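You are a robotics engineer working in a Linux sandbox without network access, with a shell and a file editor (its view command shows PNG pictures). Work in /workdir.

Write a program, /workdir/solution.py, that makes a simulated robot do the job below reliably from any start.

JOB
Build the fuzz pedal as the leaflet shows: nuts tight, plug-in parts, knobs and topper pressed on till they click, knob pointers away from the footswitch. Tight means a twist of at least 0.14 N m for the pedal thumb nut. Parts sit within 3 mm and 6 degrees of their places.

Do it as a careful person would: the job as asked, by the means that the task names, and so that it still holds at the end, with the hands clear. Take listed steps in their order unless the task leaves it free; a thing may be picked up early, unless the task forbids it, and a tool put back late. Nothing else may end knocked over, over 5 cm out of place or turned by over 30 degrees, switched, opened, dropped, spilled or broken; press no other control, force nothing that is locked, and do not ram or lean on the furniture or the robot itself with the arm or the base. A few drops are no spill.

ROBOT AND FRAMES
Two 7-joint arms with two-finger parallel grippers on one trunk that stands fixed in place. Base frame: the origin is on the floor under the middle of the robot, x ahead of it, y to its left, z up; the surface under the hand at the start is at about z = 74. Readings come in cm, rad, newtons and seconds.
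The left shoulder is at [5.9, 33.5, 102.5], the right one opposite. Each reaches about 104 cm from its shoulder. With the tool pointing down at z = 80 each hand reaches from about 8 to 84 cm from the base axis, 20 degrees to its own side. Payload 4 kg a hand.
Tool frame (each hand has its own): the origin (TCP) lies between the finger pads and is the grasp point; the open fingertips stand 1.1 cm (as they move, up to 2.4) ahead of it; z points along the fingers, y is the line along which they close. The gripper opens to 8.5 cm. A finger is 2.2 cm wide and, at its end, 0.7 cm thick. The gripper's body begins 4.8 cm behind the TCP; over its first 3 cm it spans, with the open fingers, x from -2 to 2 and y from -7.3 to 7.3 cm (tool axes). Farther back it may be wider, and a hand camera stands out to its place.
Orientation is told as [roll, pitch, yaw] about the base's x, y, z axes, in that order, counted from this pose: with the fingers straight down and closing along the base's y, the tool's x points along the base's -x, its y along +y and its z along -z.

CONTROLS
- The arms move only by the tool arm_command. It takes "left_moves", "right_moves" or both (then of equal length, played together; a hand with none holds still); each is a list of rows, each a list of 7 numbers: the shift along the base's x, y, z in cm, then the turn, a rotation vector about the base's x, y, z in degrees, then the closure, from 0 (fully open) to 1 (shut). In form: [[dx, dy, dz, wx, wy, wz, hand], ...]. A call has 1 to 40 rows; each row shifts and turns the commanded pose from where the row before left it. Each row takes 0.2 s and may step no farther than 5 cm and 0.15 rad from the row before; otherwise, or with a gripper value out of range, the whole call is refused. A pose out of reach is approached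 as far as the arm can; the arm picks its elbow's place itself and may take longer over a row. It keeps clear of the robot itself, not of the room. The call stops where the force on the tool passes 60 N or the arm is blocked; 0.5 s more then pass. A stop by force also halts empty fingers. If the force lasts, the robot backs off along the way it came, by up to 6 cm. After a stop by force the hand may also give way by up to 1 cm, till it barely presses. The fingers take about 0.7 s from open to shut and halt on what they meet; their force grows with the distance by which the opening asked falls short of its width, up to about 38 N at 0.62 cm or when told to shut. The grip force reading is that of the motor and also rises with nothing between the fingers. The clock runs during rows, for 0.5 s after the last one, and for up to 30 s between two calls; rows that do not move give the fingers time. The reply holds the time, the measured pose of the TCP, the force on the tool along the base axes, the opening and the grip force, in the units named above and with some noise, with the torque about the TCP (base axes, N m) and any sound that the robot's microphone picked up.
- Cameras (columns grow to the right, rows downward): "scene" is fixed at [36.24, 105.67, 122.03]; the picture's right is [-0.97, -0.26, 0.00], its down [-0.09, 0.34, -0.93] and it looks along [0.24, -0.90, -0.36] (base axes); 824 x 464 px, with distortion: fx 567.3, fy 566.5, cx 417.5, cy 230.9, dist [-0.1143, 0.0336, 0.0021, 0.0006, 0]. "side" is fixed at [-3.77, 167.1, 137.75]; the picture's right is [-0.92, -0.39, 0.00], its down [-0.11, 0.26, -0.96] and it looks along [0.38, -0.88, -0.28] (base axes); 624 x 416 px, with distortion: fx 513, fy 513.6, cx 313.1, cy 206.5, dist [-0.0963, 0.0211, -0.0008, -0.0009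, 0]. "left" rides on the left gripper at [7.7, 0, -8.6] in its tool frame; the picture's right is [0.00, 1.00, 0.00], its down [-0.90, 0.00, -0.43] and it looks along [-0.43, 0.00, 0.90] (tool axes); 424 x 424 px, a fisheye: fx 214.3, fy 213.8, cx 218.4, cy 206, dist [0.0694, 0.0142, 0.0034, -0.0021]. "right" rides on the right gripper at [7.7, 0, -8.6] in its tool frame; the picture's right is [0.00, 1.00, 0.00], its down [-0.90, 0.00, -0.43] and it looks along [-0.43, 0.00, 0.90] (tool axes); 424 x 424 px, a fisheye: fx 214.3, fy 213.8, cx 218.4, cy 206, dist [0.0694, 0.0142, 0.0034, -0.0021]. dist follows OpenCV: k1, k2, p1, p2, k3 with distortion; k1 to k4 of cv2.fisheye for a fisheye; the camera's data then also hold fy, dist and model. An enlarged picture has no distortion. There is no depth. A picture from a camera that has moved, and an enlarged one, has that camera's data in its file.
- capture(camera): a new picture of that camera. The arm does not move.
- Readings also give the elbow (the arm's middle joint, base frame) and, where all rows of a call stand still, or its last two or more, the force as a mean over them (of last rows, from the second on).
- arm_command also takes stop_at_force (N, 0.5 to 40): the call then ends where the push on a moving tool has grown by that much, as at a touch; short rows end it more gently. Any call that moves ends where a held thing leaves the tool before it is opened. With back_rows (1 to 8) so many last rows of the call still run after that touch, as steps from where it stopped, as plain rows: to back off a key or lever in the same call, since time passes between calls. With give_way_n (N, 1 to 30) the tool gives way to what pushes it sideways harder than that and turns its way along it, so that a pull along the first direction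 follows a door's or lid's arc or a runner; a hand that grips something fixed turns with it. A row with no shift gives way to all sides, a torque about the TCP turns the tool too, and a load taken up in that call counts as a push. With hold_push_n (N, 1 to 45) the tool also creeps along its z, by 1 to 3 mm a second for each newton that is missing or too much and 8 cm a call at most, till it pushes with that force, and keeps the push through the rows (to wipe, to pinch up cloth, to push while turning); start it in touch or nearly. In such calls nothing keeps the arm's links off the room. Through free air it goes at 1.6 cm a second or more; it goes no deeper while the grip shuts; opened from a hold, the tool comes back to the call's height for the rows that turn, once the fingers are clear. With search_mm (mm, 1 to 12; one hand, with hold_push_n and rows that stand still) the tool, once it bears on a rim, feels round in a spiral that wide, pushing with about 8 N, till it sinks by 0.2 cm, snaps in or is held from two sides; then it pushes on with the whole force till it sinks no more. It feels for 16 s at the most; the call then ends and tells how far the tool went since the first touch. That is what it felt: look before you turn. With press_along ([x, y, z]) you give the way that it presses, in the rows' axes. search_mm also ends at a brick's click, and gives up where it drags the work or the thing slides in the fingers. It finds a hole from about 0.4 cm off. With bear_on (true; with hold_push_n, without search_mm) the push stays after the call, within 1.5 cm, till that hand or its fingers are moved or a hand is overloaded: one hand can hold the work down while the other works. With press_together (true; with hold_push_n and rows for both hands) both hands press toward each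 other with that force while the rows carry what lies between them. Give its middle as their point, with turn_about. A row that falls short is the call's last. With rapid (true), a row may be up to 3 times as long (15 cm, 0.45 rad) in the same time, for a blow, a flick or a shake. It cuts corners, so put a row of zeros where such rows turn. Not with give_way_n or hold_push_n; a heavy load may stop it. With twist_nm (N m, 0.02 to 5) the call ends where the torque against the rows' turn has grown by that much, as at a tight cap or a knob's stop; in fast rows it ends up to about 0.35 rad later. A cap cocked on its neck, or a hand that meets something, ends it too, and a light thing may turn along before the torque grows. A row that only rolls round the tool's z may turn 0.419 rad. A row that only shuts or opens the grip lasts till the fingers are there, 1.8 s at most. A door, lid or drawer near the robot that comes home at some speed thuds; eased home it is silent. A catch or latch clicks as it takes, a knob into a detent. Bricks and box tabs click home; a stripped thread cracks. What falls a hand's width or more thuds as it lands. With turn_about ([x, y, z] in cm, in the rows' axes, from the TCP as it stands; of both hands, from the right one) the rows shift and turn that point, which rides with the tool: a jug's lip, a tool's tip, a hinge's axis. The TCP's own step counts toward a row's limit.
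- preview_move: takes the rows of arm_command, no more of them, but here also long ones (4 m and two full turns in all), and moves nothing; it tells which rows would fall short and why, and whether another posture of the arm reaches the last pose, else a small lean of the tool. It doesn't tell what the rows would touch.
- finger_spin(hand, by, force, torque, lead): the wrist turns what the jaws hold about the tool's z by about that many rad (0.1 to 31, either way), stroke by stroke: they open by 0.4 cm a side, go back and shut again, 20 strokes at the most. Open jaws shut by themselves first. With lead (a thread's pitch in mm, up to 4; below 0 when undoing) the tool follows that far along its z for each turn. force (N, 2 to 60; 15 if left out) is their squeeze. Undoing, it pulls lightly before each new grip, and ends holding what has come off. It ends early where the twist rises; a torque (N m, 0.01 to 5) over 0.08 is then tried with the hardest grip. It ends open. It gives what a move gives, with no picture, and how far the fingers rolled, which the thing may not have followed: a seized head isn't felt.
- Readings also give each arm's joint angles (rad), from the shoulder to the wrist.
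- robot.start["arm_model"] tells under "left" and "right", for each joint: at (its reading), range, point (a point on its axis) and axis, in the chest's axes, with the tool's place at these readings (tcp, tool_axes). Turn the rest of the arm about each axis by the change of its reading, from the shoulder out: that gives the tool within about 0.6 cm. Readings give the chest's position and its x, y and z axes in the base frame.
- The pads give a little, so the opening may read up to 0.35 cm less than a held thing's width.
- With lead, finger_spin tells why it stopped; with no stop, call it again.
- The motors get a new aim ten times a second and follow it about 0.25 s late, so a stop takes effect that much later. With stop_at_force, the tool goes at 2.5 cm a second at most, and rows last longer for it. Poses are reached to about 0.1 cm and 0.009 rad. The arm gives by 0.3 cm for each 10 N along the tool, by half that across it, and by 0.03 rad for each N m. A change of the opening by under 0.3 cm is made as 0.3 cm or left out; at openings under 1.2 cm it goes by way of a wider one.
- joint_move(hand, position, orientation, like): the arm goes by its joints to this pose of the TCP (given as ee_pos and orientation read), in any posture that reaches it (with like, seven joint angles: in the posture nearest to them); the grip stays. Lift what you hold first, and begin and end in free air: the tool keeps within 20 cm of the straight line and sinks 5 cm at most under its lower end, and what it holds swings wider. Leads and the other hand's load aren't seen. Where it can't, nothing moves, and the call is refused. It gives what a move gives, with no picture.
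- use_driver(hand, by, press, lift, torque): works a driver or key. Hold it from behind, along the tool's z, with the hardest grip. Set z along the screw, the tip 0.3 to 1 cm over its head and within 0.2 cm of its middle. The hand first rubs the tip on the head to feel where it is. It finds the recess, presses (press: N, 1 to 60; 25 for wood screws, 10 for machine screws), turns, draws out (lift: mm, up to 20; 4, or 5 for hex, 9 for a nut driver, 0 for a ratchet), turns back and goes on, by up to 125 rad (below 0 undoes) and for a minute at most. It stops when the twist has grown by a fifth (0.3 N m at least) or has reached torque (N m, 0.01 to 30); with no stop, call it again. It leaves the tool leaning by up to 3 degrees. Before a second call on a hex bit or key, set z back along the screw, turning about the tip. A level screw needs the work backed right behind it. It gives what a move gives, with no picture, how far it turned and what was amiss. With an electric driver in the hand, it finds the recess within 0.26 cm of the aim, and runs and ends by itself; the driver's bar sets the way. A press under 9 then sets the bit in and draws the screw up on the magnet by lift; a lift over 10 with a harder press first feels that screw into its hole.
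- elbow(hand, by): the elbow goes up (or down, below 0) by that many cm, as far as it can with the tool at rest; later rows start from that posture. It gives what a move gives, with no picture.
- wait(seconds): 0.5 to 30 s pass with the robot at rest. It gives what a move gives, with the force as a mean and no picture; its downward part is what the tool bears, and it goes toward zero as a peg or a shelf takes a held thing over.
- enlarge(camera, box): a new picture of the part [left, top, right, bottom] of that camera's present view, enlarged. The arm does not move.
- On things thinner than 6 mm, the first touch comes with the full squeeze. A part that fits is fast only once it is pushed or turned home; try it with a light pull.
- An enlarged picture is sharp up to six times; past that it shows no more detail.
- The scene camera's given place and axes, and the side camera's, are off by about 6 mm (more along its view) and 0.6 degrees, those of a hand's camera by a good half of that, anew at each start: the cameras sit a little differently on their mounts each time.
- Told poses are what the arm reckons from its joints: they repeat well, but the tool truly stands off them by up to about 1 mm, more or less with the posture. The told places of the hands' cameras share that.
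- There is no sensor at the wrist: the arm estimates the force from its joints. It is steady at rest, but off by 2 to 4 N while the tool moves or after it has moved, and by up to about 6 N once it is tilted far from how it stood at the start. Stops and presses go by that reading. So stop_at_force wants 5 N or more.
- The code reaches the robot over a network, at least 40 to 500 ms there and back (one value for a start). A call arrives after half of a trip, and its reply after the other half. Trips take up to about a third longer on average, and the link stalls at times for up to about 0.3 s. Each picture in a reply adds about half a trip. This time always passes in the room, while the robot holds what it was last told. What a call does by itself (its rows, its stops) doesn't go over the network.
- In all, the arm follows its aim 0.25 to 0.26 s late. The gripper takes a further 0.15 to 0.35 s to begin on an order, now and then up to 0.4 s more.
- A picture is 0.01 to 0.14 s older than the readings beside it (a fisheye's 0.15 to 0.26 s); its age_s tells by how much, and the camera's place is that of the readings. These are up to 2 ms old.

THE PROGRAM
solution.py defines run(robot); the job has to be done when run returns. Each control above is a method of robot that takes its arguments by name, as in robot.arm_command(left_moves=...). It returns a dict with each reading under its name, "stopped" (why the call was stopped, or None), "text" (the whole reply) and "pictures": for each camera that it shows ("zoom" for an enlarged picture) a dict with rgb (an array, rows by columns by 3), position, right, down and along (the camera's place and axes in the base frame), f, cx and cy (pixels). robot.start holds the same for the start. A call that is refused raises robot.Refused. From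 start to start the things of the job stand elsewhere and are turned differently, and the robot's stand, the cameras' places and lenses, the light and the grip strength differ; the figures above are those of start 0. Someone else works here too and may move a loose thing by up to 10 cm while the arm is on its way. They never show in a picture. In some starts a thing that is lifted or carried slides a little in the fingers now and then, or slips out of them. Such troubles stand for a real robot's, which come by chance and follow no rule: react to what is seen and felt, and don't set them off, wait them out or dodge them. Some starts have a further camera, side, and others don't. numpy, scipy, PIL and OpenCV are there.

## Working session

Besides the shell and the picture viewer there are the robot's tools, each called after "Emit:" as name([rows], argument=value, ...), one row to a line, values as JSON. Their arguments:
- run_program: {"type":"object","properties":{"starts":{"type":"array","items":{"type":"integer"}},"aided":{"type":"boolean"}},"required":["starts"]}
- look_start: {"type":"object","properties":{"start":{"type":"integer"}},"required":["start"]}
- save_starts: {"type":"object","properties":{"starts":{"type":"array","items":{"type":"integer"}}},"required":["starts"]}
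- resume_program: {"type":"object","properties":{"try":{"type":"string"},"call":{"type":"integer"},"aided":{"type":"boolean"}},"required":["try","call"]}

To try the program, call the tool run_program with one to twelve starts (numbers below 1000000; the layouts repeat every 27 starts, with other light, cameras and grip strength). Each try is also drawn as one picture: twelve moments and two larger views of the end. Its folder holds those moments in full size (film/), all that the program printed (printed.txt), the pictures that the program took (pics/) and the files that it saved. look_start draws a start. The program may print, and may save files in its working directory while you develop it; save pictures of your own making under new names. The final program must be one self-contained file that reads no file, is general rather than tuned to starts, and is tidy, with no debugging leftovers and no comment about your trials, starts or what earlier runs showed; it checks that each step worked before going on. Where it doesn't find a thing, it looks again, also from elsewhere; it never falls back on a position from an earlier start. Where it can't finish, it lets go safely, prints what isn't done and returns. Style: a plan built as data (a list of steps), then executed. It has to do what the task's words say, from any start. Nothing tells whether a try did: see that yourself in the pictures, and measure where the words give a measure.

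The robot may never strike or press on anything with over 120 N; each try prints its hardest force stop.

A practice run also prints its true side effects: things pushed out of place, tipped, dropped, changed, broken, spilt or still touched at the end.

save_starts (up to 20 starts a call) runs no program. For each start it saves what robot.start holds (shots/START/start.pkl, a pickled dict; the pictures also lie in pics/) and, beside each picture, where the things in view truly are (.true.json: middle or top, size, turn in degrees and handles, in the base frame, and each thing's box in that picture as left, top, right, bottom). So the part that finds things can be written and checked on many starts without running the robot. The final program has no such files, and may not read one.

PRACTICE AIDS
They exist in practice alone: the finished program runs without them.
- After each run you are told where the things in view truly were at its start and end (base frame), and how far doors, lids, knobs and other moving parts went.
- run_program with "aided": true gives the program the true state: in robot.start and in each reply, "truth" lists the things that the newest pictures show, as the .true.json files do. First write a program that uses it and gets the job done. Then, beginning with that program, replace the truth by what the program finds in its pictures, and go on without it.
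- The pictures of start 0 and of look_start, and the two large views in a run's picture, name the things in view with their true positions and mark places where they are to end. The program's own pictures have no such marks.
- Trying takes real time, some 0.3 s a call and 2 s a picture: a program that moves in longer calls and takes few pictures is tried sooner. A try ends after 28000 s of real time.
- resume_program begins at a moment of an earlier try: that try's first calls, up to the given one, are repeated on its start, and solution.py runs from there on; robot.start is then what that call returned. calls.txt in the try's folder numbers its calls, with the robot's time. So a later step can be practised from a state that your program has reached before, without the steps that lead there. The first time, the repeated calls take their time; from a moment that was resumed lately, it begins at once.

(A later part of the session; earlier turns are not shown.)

```bash
cd /workdir; ls; wc -l src/*.py
```

```text
anch.pkl
build.py
cal
d1.py
d2.py
dv.py
e1.py
e2.py
e3.py
e4.py
e5.py
e6.py
ed1.py
ed2.py
explib.py
fin.py
full.py
fv.py
g.py
inhand.pkl
inhand_fits.pkl
insp.pkl
kin.py
lg.py
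lib.py
m1.py
m2.py
m3.py
m4.py
m5.py
mem.txt
mk.py
mkres.py
mounts.pkl
mx.py
o1.txt
o2.txt
off.py
pics
pr.py
r1.py
r2.py
rec.py
rect.py
ref.pkl
runs
shots
solution.py
src
src_024
src_025
src_027
src_028
start0
sv.py
t1.py
t10.py
t11.py
t12.py
t13.py
t14.py
t15.py
t16.py
t17.py
t18.py
t19.py
t2.py
t20.py
t21.py
t22.py
t23.py
t24.py
t25.py
t26.py
t27.py
t28.py
t29.py
t3.py
t30.py
t31.py
t32.py
t33.py
t34.py
t35.py
t36.py
t37.py
t38.py
t39.py
t4.py
t40.py
t41.py
t42.py
t43.py
t44.py
t45.py
t46.py
t47.py
t48.py
t49.py
t5.py
t50.py
t51.py
t52.py
t53.py
t54.py
t55.py
t56.py
t6.py
t7.py
t8.py
t9.py
tile.py
tl.py
truth.py
    97 src/p00_head.py
   145 src/p10_shapes.py
   171 src/p15_models.py
   177 src/p20_fit.py
   117 src/p22_recognise.py
   125 src/p24_survey.py
   280 src/p30_hands.py
   290 src/p40_bench.py
   281 src/p50_grasps.py
   193 src/p60_handler.py
   541 src/p70_builder.py
  2417 total
```

```bash
cd /workdir; cat src/p70_builder.py
```

```text
# ---------------------------------------------------------------------------- building the pedal

NUT_PITCH_MM, NUT_TORQUE = 0.8, 0.2
EASY_STRETCH = 71.3
ATTEMPTS = 8
PUSHES, YIELD, GIVE = (6, 9, 12, 16, 20, 24, 28, 33, 39, 45), 0.019, 0.02
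LEAN_PLAY, POINTER_PLAY = 3.5 * DEG, 2.5 * DEG
OUTLINE = lattice(1, 0, 1) * [8.5, 6.75, 0]

# What shows the pedal's pose, by the last big part put on, and the tips that stand through the face plate.
SIGHTS = {kind: Shape(marks=kind.shape.drawn + posts, bulk=kind.shape.solid + posts, step=0.12)
          for kind, posts in ((BASE, []), (BOARD, BASE.shape.drawn[1:]), (FACE, []))}
TIPS = {kind: Shape([Cone(radius, FACE_TOP + 0.3, top - bevel, rims=(False, True))], [Ring(radius - bevel, top)], step=0.03)
        for kinds, radius, top, bevel in (([NUT], 0.215, POST_TOP, 0.085), (KNOBS, 0.3, 5.61, 0.1), ([TOPPER], 0.5, 5.88, 0.12))
        for kind in kinds}

# A transistor's can mirrors what is around it, so its lean is told from how its lid stands over its socket.
LID, SOCKET, LID_LEVER = Shape(marks=[Ring(0.45, 0.54)], step=0.04), Shape([Cone(0.6, -1.2, -0.6)], step=0.04), 1.4


@dataclass
class Step:
    """One line of the plan. seat is the part's place in the pedal, lead_in how far above it the two first meet."""
    action: str
    kind: Kind = None
    seat: tuple = (0, 0, 0)
    lead_in: float = 0.0

    def __str__(self):
        return self.action.replace("_", " ") + (f" the {self.kind.name}" if self.kind else "")


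class Builder(Handler):
    """Carries out the steps of a plan."""

    def __init__(self, rig):
        super().__init__(rig)
        self.pedal_home, self.wanted = None, []

    def seat_of(self, step):
        return self.bench.pedal @ pose(step.seat)

    # Getting a part to its seat.

    def standing(self, step, height):
        """The loose part that a trouble has left in the step's seat, at most so high over it, if there is one."""
        kind, seat = step.kind, self.seat_of(step)
        for thing in (thing for thing in self.bench.loose if thing.kind is kind):
            off = inv(seat) @ nearest_alike(kind, thing.pose, seat, pointer=True)
            upright = angle(off[:3, 2], Z) < (2 if kind in PLATES else 12) * DEG
            aligned = abs(rotvec(off)[2]) < (40 * thing.aligned if kind in KNOBS else 8) * DEG
            if upright and aligned and np.hypot(*off[:2, 3]) < 0.4 and off[2, 3] < height:
                return thing
        return None

    def choose(self, step, seats, leaning, begun):
        """Of the parts of a kind the handiest one, its next move and whether that ends at the seat."""
        things = [thing for thing in self.bench.loose if thing.kind is step.kind]
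        for thing in sorted(things, key=lambda thing: (thing is not begun, not thing.sure, gap(thing.pose, self.bench.pedal))):
            covers = thing.kind in PLATES and np.linalg.norm(flat(thing.place - self.bench.pedal[:3, 3])) < 11
            move, final = Planner(self.bench, thing).route([self.bench.ready[thing.kind]] if covers else seats, leaning)
            if move:
                return thing, move, final and not covers
        self.bench.loose, self.last_seen = [thing for thing in self.bench.loose if thing not in things], None
        raise Trouble(f"there is no way to take hold of the {step.kind.name}" if things else f"no {step.kind.name} is to be seen")

    def fetch(self, step, leaning=in_good_view, spare=0.0):
        """Gets a part into a hand in such a way that it can go to its seat."""
        thing = None
        for _ in range(5):
            seats = seat_poses(step.kind, shifted(self.seat_of(step), spare * Z))
            thing, move, final = self.choose(step, seats, leaning, thing)
            if final and step.kind in PLATES:
                self.hover(shifted(move.target, (step.lead_in - 2) * Z), move)
                self.sight_pedal(move.hand)
            self.pick_up(thing, move)
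            if final:
                return move
            thing = self.set_down(move.hand, move.target)
        raise Trouble(f"the {step.kind.name} does not come to lie the right way")

    def sight_pedal(self, hand, place=None):
        """Measures the pedal's pose afresh from where the hand is, with a closer look at a place in it."""
        bench = self.bench
        host = [kind for kind, _ in bench.built if kind in SIGHTS][-1]
        views = [bench.picture(hand, at(bench.pedal, host.shape.skin), 0.8, [host, BASE])]
        if place is not None:
            views.append(bench.picture(hand, at(bench.pedal, place), 2.2, [host, BASE]))
        result = refit(views, SIGHTS[host], bench.pedal, (0.2, 0.4, 0.7), (0.5, 0.5, 0.1, 0.004, 0.004, 0.1))
        if result.score < 0.4:
            bench.astray = True
            raise Trouble("the pedal is no longer where it was")
        anchor = at(result.pose, POST_TOP * Z if place is None else place)
        bench.pedal = turned(result.pose, turn_between(result.pose[:3, 2], Z), anchor)
        return views[-1]

    def sight_seat(self, hand, step, over):
        """The seat's pose, as seen with the part held just beside it."""
        back = -unit(flat(over[:3, 0]))
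        mouth = np.add(step.seat, (step.lead_in + step.kind.shape.skin[:, 2].min()) * Z)
        hand.travel(shifted(over, 2.2 * back))
        views = [self.sight_pedal(hand, mouth)]
        if step.kind in TIPS:
            aside = max((back * 7, np.cross(Z, back) * 5, np.cross(back, Z) * 5), key=lambda way: -hand.strain(shifted(over, way)))
            hand.slide(shifted(over, aside), rest=3)
            views.append(self.bench.picture(hand, at(self.bench.pedal, mouth), 1.5, [FACE, BASE, BOARD]))
            views[0].screens = [screen for screen in views[0].screens if screen[0] is not BOARD.shape]
            foot = self.bench.pedal @ pose([*step.seat[:2], 0])
            result = refit(views, TIPS[step.kind], foot, (0.08, 0.15, 0.25), (0.15, 0.15, 0.2, 1e-4, 1e-4, 1e-4))
            if result.score > 0.4:
                return shifted(self.seat_of(step), flat(result.pose[:3, 3] - foot[:3, 3]))
        return self.seat_of(step)

    def line_up(self, step, move):
        """Brings the held part just over its seat; gives the tool's pose with the part seated."""
        hand, load = move.hand, move.hand.load
        planned = nearest_alike(step.kind, self.seat_of(step), move.target, pointer=True)
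        top = max(at(thing.pose, thing.kind.shape.skin)[:, 2].max() for thing in self.bench.in_pedal)
        rise = top + 1.0 - at(planned, step.kind.hull)[:, 2].min()
        over = shifted(planned @ inv(load.held), rise * Z)
        if hand.burdened:
            hand.travel(over)
        seat = self.seat_of(step) if hand.burdened else self.sight_seat(hand, step, over)
        view = self.look_at_load(hand)
        if step.kind in KNOBS:
            load.held = load.held @ pose(axes=rot((pointer_of([view], load.held) or 0) * Z))
        tool = nearest_alike(step.kind, seat, hand.pose @ load.held, pointer=True) @ inv(load.held)
        if not hand.within_easy_turn(tool):
            raise Trouble(f"the {step.kind.name} has turned in the fingers")
        hand.slide(shifted(tool, rise * Z))
        if rise > step.lead_in + 2 and self.descend(hand, shifted(tool, (step.lead_in + 1.2) * Z), 8) > 0.4:
            raise Trouble(f"the {step.kind.name} met something on its way to its seat")
        self.steady(hand, shifted(tool, (step.lead_in + 0.4) * Z))
        return tool

    def wiggle(self, hand, radius, push=TOUCH):
        """Presses down while moving about a little, so that a part finds its way."""
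        start, middle = hand.aim, (hand.aim @ hand.load.held if hand.load else hand.aim)[:3, 3]
        poses = []
        for k in range(1, 17):
            swing = min(1, k / 3, (16 - k) / 3)
            T = turned(start, swing * 0.4 * DEG * np.sin(0.53 * k) * Z, middle)
            poses.append(shifted(T, swing * radius * np.array([np.sin(1.31 * k), np.sin(0.83 * k), 0])))
        hand.follow(poses, hold_push_n=push, press_along=DOWNWARD)

    def work_in(self, hand, tool, enough, radii=(0.1, 0.15, 0.15, 0.2, 0.25, 0.2)):
        """Lowers the held part; tells whether the tool got within enough of the given pose."""
        for radius in radii:
            self.sink(hand, tool)
            if hand.pose[2, 3] - tool[2, 3] > enough:
                self.wiggle(hand, radius)
            if not holds(hand):
                raise Trouble(f"the {hand.load.kind.name} has left the fingers")
            if hand.pose[2, 3] - tool[2, 3] <= enough:
                return True
        return False

    def look_at_seat(self, hand, step, within):
        """Notes where a part that has just been let go stands; it has to be within so much of its seat."""
        shape, seat, big = step.kind.shape, self.seat_of(step), step.kind in PLATES
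        self.last_seen = seat[:3, 3]
        hand.slide(shifted(hand.aim, 2.5 * Z), rest=3)
        view = self.bench.picture(hand, at(seat, shape.skin), 1.0, [BASE, BOARD] if big else [])
        result = refit([view], shape, seat, (0.2, 0.4, 0.7) if big else (0.15, 0.35), (0.4, 0.4, 0.1, 0.01, 0.01, 0.05))
        if result.points > 20 and (result.score < 0.3 or gap(result.pose, seat) > within):
            raise Trouble(f"the {step.kind.name} does not sit in its seat")
        thing = Thing(step.kind, pose(result.pose[:3, 3], seat[:3, :3]))
        self.bench.loose.append(thing)
        return thing

    def inspect(self, step):
        """Looks at a small part in its seat from three sides and gives its pose in the seat's frame."""
        kind, middle = step.kind, self.seat_of(step)[:3, 3]
        hand = self.bench.nearer_hand(middle)
        views = self.bench.pictures(hand, middle, kind.shape.radius + 1, [(-3, 7, 17), (-3, -7, 17), (5, 0, 17)], [kind])
        self.sight_pedal(hand)
        seat, shifts = self.seat_of(step), (0.4, 0.4, 0.3)
        if kind is TRANSISTOR:
            result = refit(views, LID, seat, (0.15, 0.3, 0.45), (*shifts, 1e-4, 1e-4, 1e-4))
            for view in views:
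                view.screens.append((Shape(bulk=[Cone(0.58, -0.6, 0.6)]), result.pose))
            socket = refit(views, SOCKET, seat, (0.15, 0.3), (*shifts, 1e-4, 1e-4, 1e-4))
            lean = turn_between(Z, flat(result.pose[:3, 3] - socket.pose[:3, 3]) + LID_LEVER * Z)
            result.pose = turned(result.pose, lean, result.pose[:3, 3])
        else:
            result = refit(views, kind.shape, seat, (0.12, 0.25, 0.4, 0.6), (*shifts, 0.3, 0.3, 1e-4 if kind.round else 0.1))
        turn = pointer_of(views, result.pose) if kind in KNOBS else 0.0
        if result.score < 0.35 or turn is None:
            raise Trouble(f"the {kind.name} is not to be made out in its seat")
        return inv(seat) @ result.pose @ pose(axes=rot(turn * Z))

    def set_right(self, step, off):
        """Takes hold of a part that sits askew by off, turns its pointer home and rocks it upright."""
        part = Thing(step.kind, self.seat_of(step))
        planner = Planner(self.bench, part, [t for t in self.bench.things if t.kind in PLATES or gap(t.pose, part.pose) > 0.9])
        picks = [(grip, axes, opening, costs + 100 * abs(np.cross(grip.jaw, off[:3, 2])[2]))
                 for grip, axes, opening, costs in planner.picks(part.pose)]
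        move = planner.transfer(sorted(picks, key=lambda pick: pick[3].min()), [part.pose])
        if move is None:
            raise Trouble(f"no hand can take the {step.kind.name} in its seat")
        hand = move.hand
        self.hover(part.pose, move)
        self.sight_pedal(hand, step.seat)
        part.pose = self.seat_of(step)
        self.take_hold(part, move)
        foot, back = part.place - Z, -part.pose[:3, :3] @ rotvec(off)
        home = turned(hand.aim, np.clip(back[2], -0.3, 0.3) * (step.kind in KNOBS) * Z, foot)
        hand.slide(home)
        hand.follow([turned(home, share * flat(back), foot) for share in (0.3, 0.6, 0.6, 0.6, 0.3, 0)], rest=2)
        self.let_go(hand)

    def note_built(self, step):
        seat = self.seat_of(step)
        self.bench.loose = [thing for thing in self.bench.loose if thing.kind is not step.kind or gap(thing.pose, seat) > 1.5]
        self.bench.built.append((step.kind, pose(step.seat)))
        self.last_seen = None

    # Push fits.

    @property
    def clicked(self):
        return self.rig.heard("snap", "click")

    def push_home(self, hand, home, trial, limit):
        """Pushes down ever harder till it clicks, then eases off; tells how far the tool stayed above home.

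        home is the tool's height with the part right in. The push stays within trial till the part is felt to
        sink, then within limit. Under a push the arm yields away from its shoulder, so it is drawn back by as much.
        """
        start, aim, heights, idle = hand.pose[:3, 3], hand.aim, [hand.pose[2, 3]], hand.reading("force") / 2
        for before, push in itertools.pairwise(PUSHES):
            sinks = heights[-1] < home + 0.3 or len(heights) > 1 and heights[-1] < heights[1] - 0.08
            if self.clicked or push > (limit if sinks else min(trial, limit)) or heights[-1] < home - 0.4:
                break
            astray = flat(start - hand.pose[:3, 3] + GIVE * (hand.reading("force") - idle))
            back = YIELD * (push - before) * unit(flat(hand.shoulder - start)) + 0.7 * astray
            hand.follow([shifted(hand.aim, back)], 4, hold_push_n=push, press_along=DOWNWARD)
            heights.append(hand.pose[2, 3])
        if len(heights) > 1:
            hand.follow([shifted(hand.aim, flat(aim[:3, 3] - hand.aim[:3, 3]))], 4, hold_push_n=TOUCH, press_along=DOWNWARD)
        return heights[-1] - home

    def plug_in(self, step):
        """Sets a part into its seat and pushes no harder than it keeps its place in the fingers; gives the hand."""
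        move = self.fetch(step)
        hand = move.hand
        tool = self.line_up(step, move)
        self.sink(hand, tool)
        for trial, radius in ((16, 0.1), (16, 0.15), (20, 0.2), (24, 0.25), (28, None)):
            short = self.push_home(hand, tool[2, 3], trial, 16 if step.kind in TIPS else 33)
            if self.clicked or short < 0.55 * step.lead_in:
                break
            if radius is None:
                raise Trouble(f"the {step.kind.name} does not find its way in")
            self.wiggle(hand, radius)
        self.let_go(hand)
        return hand

    def push_with_fingertips(self, step, thing):
        """Presses on a part that stands in its seat but has not clicked."""
        top = np.array([*thing.place[:2], self.seat_of(step)[2, 3] + step.kind.shape.skin[:, 2].max()])
        ways = []
        for hand, tilt in itertools.product(self.rig.hands, np.arange(0, 36, 5) * DEG):
            axes = tool_axes(yaw_of(top - hand.shoulder), tilt)
            tool = pose(top - axes @ [-PAD_HALF * (tilt > 0), 0, tip_of(0)], axes)
            ways.append((hand.strain(shifted(tool, HOVER * Z)) + 2 * tilt + 0.02 * gap(hand.pose, tool), hand, tool))
        _, hand, tool = min(ways, key=lambda way: way[0])
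        hand.set_opening(0, now=False)
        hand.travel(shifted(tool, HOVER * Z))
        self.bench.loose.remove(thing)
        self.steady(hand, shifted(tool, 1.2 * Z))
        self.sink(hand, shifted(tool, -0.2 * Z))
        for push in (33, PUSHES[-1]):
            self.push_home(hand, tool[2, 3], push, push)
            if not self.clicked:
                self.wiggle(hand, 0.2, 26)
                self.wiggle(hand, 0.1)
        hand.slide(shifted(hand.aim, 2.5 * Z), 0.9)
        hand.set_opening(3)
        if not self.clicked:
            self.look_at_seat(hand, step, 0.8)
            raise Trouble(f"the {step.kind.name} does not click home")

    # Nuts.

    def spin(self, hand, by, **options):
        """Spins the nut in the fingers along its thread and gives what the robot tells of it."""
        text = self.rig.call("finger_spin", hand=hand.name, by=by, lead=NUT_PITCH_MM * np.sign(by), **options)["text"]
        hand.aim = hand.pose
        return text

    def take_on_post(self, step, nut):
        """Takes hold of a nut that was left on its post and eases it; gives the hand and its pose with the nut tight."""
        nut.pose = level(nut.pose)
        planner = Planner(self.bench, nut)
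        move = planner.transfer(planner.picks(nut.pose), [nut.pose], straight_down)
        if move is None:
            raise Trouble("no hand can take the nut on its post")
        hand = move.hand
        self.hover(nut.pose, move)
        self.bench.loose.remove(nut)
        self.last_seen = nut.place
        self.confirm(hand, nut)
        self.take_hold(nut, move)
        tool = shifted(hand.aim, (self.seat_of(step)[2, 3] - nut.place[2]) * Z)
        self.spin(hand, -2)
        hand.set_opening(0)
        return hand, tool

    # The actions of the plan.

    def get_ready(self, _step):
        for hand in self.rig.hands:
            hand.calibrate()

    def take_stock(self, _step):
        self.bench.take_stock(self.wanted)

    def lay(self, step):
        """Lowers a part onto its posts or into its place and lets go."""
        if not self.standing(step, 0.3):
            spare = 0.5 if step.kind is SPACER else 0.0
            move = self.fetch(step, spare=spare)
            tool = self.line_up(step, move)
            if not self.work_in(move.hand, shifted(tool, spare * Z), min(0.4, 0.4 * step.lead_in)):
                raise Trouble(f"the {step.kind.name} does not go into its seat")
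            if not spare:
                self.work_in(move.hand, shifted(tool, -0.1 * Z), 0.2, (0.1, 0.15))
            self.let_go(move.hand)
            self.look_at_seat(move.hand, step, 1.0 if step.kind in PLATES else 0.6)
        self.note_built(step)

    def press(self, step):
        """Sets a part into its seat and presses till it clicks."""
        thing = self.standing(step, 0.4)
        hand = None if thing else self.plug_in(step)
        if not self.clicked:
            self.push_with_fingertips(step, thing or self.look_at_seat(hand, step, 0.8))
        self.note_built(step)

    def tuck_in(self, step):
        """Lowers a part into its cradle and pushes it down."""
        move = self.fetch(step)
        tool = self.line_up(step, move)
        if not self.work_in(move.hand, tool, 0.4 * step.lead_in):
            raise Trouble(f"the {step.kind.name} does not go into its cradle")
        self.push_home(move.hand, tool[2, 3], 20, 20)
        self.let_go(move.hand)
        self.last_seen = self.seat_of(step)[:3, 3]
        off = self.inspect(step)
        if angle(off[:3, 2], Z) > 5 * DEG or np.linalg.norm(off[:3, 3]) > 0.4:
            raise Trouble(f"the {step.kind.name} lies askew in its cradle")
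        self.note_built(step)

    def straighten(self, step):
        """Sees that a part that has clicked stands upright, a knob with its pointer away from the footswitch."""
        off = self.inspect(step)
        for _ in range(2):
            if angle(off[:3, 2], Z) < LEAN_PLAY and abs(rotvec(off)[2]) < (POINTER_PLAY if step.kind in KNOBS else LEAN_PLAY):
                return
            self.set_right(step, off)
            off = self.inspect(step)
        if swivel(off, np.eye(4)) > 4.5 * DEG:
            raise Trouble(f"the {step.kind.name} still sits askew")

    def screw(self, step):
        """Sets a nut on its post and spins it down till it is tight."""
        if self.stretch(self.seat_of(step)[:3, 3]) > EASY_STRETCH + 0.7:
            self.pedal_home = self.bench.pedal if self.pedal_home is None else self.pedal_home
            self.slide_pedal(self.berth(step), 0.6)
        if nut := self.standing(step, step.lead_in - 0.2):
            hand, tool = self.take_on_post(step, nut)
        else:
            move = self.fetch(step, straight_down)
            hand, tool = move.hand, self.line_up(step, move)
            if not (self.work_in(hand, tool, step.lead_in - 0.42, (0.1, 0.15, 0.2)) or self.work_in(hand, tool, step.lead_in - 0.27)):
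                raise Trouble("the nut does not go onto its post")
        hand.load, self.last_seen = None, self.seat_of(step)[:3, 3]
        for _ in range(4):
            text = self.spin(hand, 25, torque=NUT_TORQUE)
            if "stopped" in text:
                break
        short = hand.pose[2, 3] - tool[2, 3]
        self.let_go(hand)
        if "torque asked for" not in text or short > 0.45:
            raise Trouble("the nut did not come tight on the face plate")
        self.look_at_seat(hand, step, 0.6)
        self.note_built(step)

    def make_room(self, _step):
        self.clear_way(self.bench.pedal)

    def slide_back(self, _step):
        if self.pedal_home is not None:
            self.slide_pedal(self.pedal_home, 2.0)

    # Bringing the posts within reach of an upright hand.

    def stretch(self, place):
        return min(hand.forearm(place + 5.5 * Z, -Z)[1] for hand in self.rig.hands)

    def track(self, T, margin):
        """The part of the bench that the pedal passes over on its way to the pose T."""
        corners = np.concatenate([at(S, OUTLINE) for S in [self.bench.pedal] + straight(self.bench.pedal, T, 5)])
        return cv2.dilate(paint(np.zeros(EXTENT, np.uint8), corners, 1), disc(margin)) > 0

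    def berth(self, step):
        """A place on the mat where an upright hand reaches the step's post, and the other bare ones if it can."""
        bench, ranked = self.bench, []
        bare = [(*xy, step.seat[2]) for xy in POSTS if not any(k is NUT and np.allclose(T[:2, 3], xy) for k, T in bench.built)]
        for dx, dy, yaw in itertools.product(np.arange(-20, 1, 0.5), np.arange(-24, 25, 1.0), np.array([0, -12, 12, -25, 25]) * DEG):
            T = shifted(turned(bench.pedal, yaw * Z, bench.pedal[:3, 3]), [dx, dy, 0])
            if (abs(at(inv(bench.mat.pose) @ T, OUTLINE)[:, :2]) < MAT_HALF).all():
                beyond = [max(0.0, self.stretch(at(T, seat)) - EASY_STRETCH) for seat in [step.seat] + bare]
                if beyond[0] < 0.6:
                    ranked.append((np.hypot(dx, dy) + 25 * abs(yaw) + sum(min(15 * b, 12) for b in beyond), T))
        fixed = bench.heights(bench.fixtures + [t for t in bench.loose if t.kind in PLATES]) > bench.mat.place[2] + 0.2
        best = (np.inf, None)
        for cost, T in sorted(ranked, key=lambda entry: entry[0]):
            if cost < best[0] and not (self.track(T, 0.35) & fixed).any():
                best = min(best, (cost + 3 * len(self.in_the_way(T)), T), key=lambda entry: entry[0])
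        if best[1] is None:
            raise Trouble("there is no room to bring the pedal within reach")
        return best[1]

    def in_the_way(self, T):
        track = self.track(T, 0.6)
        return [thing for thing in self.bench.loose if track[cells(at(thing.pose, thing.kind.shape.skin))].any()]

    def hemmed_in(self, thing, T):
        """Whether the closed pedal, in the pose T, would leave the fingers too little room to take a small part."""
        if thing.kind in PLATES or (abs(at(inv(T), thing.place)[:2]) > np.add(PLATES[BASE][0], 7)).any():
            return False
        around = [t for t in self.bench.loose + self.bench.fixtures if t is not thing]
        picks = Planner(self.bench, thing, around + [Thing(kind, T) for kind in (BASE, BOARD, FRAME, FACE)]).picks(thing.pose)
        return not picks or picks[0][3].min() > 6

    def clear_way(self, T):
        """Moves aside the small parts that the pedal would meet on its way to the pose T, or hem in there."""
        for thing in list(self.bench.loose):
            if thing in self.bench.loose and thing.kind not in PLATES and (thing in self.in_the_way(T) or self.hemmed_in(thing, T)):
                move, _ = Planner(self.bench, thing).route([], None, self.track(T, 5))
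                if move:
                    self.pick_up(thing, move)
                    self.set_down(move.hand, move.target)

    def slide_pedal(self, T, within):
        """Clears the way and slides the pedal over the mat by its handle, to within so much of the pose T."""
        bench = self.bench
        self.clear_way(T)
        face = Thing(FACE, bench.pedal)
        planner = Planner(bench, face, [t for t in bench.things if t.kind is not FACE] + Planner.bulk_of(face))
        move = planner.transfer(planner.picks(face.pose), [T])
        if move is None:
            raise Trouble("no hand can slide the pedal by its handle")
        hand = move.hand
        self.hover(face.pose, move)
        self.sight_pedal(hand)
        face.pose = bench.pedal
        self.take_hold(face, move)
        held = inv(hand.pose) @ face.pose
        hand.drag(shifted(T, (face.pose[2, 3] - T[2, 3]) * Z) @ inv(held))
        bench.pedal = level(shifted(hand.pose @ held, (face.pose[2, 3] - (hand.pose @ held)[2, 3]) * Z))
        self.let_go(hand)
        hand.follow([], 2)
        self.sight_pedal(hand)
        if np.linalg.norm(flat(bench.pedal[:3, 3] - T[:3, 3])) > within:
            raise Trouble("the pedal did not slide all the way")

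    # Going through the plan.

    def restock(self, step, kinds):
        """Looks for the pedal if it has strayed and for lacking parts of these kinds, first where one was last seen."""
        bench = self.bench
        small = [kind for kind in bench.lacking(self.wanted, kinds) if kind not in PLATES]
        if small and self.last_seen is not None:
            seat = self.seat_of(step)[:3, 3]
            with suppress(OutOfReach):
                bench.examine(self.last_seen, small, height=seat[2] + 0.3 if np.linalg.norm(flat(seat - self.last_seen)) < 1 else None)
        if bench.astray or bench.lacking(self.wanted, kinds):
            bench.take_stock(self.wanted)

    def perform(self, step, later):
        """Does a step, beginning it again after a trouble; tells whether it is done."""
        self.wanted = [each.kind for each in (step, *later) if each.lead_in]
        for attempt in range(ATTEMPTS):
            try:
                self.free_hands()
                self.rig.sounds = ""
                if self.bench.pedal is not None:
                    self.restock(step, set(self.wanted) if attempt else [step.kind])
                getattr(self, step.action)(step)
                return True
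            except Trouble as trouble:
                print(f"Trying to {step}: {trouble}.")
        return False

    def withdraw(self):
        with suppress(Trouble):
            self.free_hands()
        for hand in sorted(self.rig.hands, key=lambda hand: hand.pose[2, 3]):
            with suppress(Trouble):
                hand.go_over(hand.home)


def push_fit(kind, seat, lead_in):
    return [Step("press", kind, seat, lead_in), Step("straighten", kind, seat)]


PLAN = [Step("get_ready"),
        Step("take_stock"),
        *(Step("lay", SPACER, (*xy, 0.6), POST_TOP) for xy in POSTS),
        Step("lay", BOARD, lead_in=POST_TOP - 1.2),
        *push_fit(MODULE, (*MODULE_SOCKET, 2.61), 0.5),
        *push_fit(TRANSISTOR, (*SOCKETS[0], 2.56), 0.5),
        *push_fit(TRANSISTOR, (*SOCKETS[1], 2.56), 0.5),
        Step("tuck_in", BATTERY, (*CRADLE, 2.21), 0.6),
        Step("make_room"),
        Step("lay", FRAME, lead_in=1.4),
        Step("lay", FACE, lead_in=1.9),
        *(Step("screw", NUT, (*xy, FACE_TOP + 0.6), POST_TOP - FACE_TOP) for xy in POSTS[::-1]),
        Step("slide_back"),
        *push_fit(TOPPER, (*FOOTSWITCH, 5.7), 0.8),
        *push_fit(BLACK_KNOB, (*POTS[0], 5.5), 1.0),
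        *push_fit(TEAL_KNOB, (*POTS[1], 5.5), 1.0),
        *push_fit(RED_KNOB, (*POTS[2], 5.5), 1.0)]


def run(robot):
    builder, undone = Builder(Rig(robot)), []
    for number, step in enumerate(PLAN):
        if builder.perform(step, PLAN[number + 1:]):
            continue
        if step.action != "straighten":
            undone += PLAN[number:]
            break
        undone.append(step)
    builder.withdraw()
    print("Not done: " + "; ".join(map(str, undone)) + "." if undone else "The pedal is built.")
```

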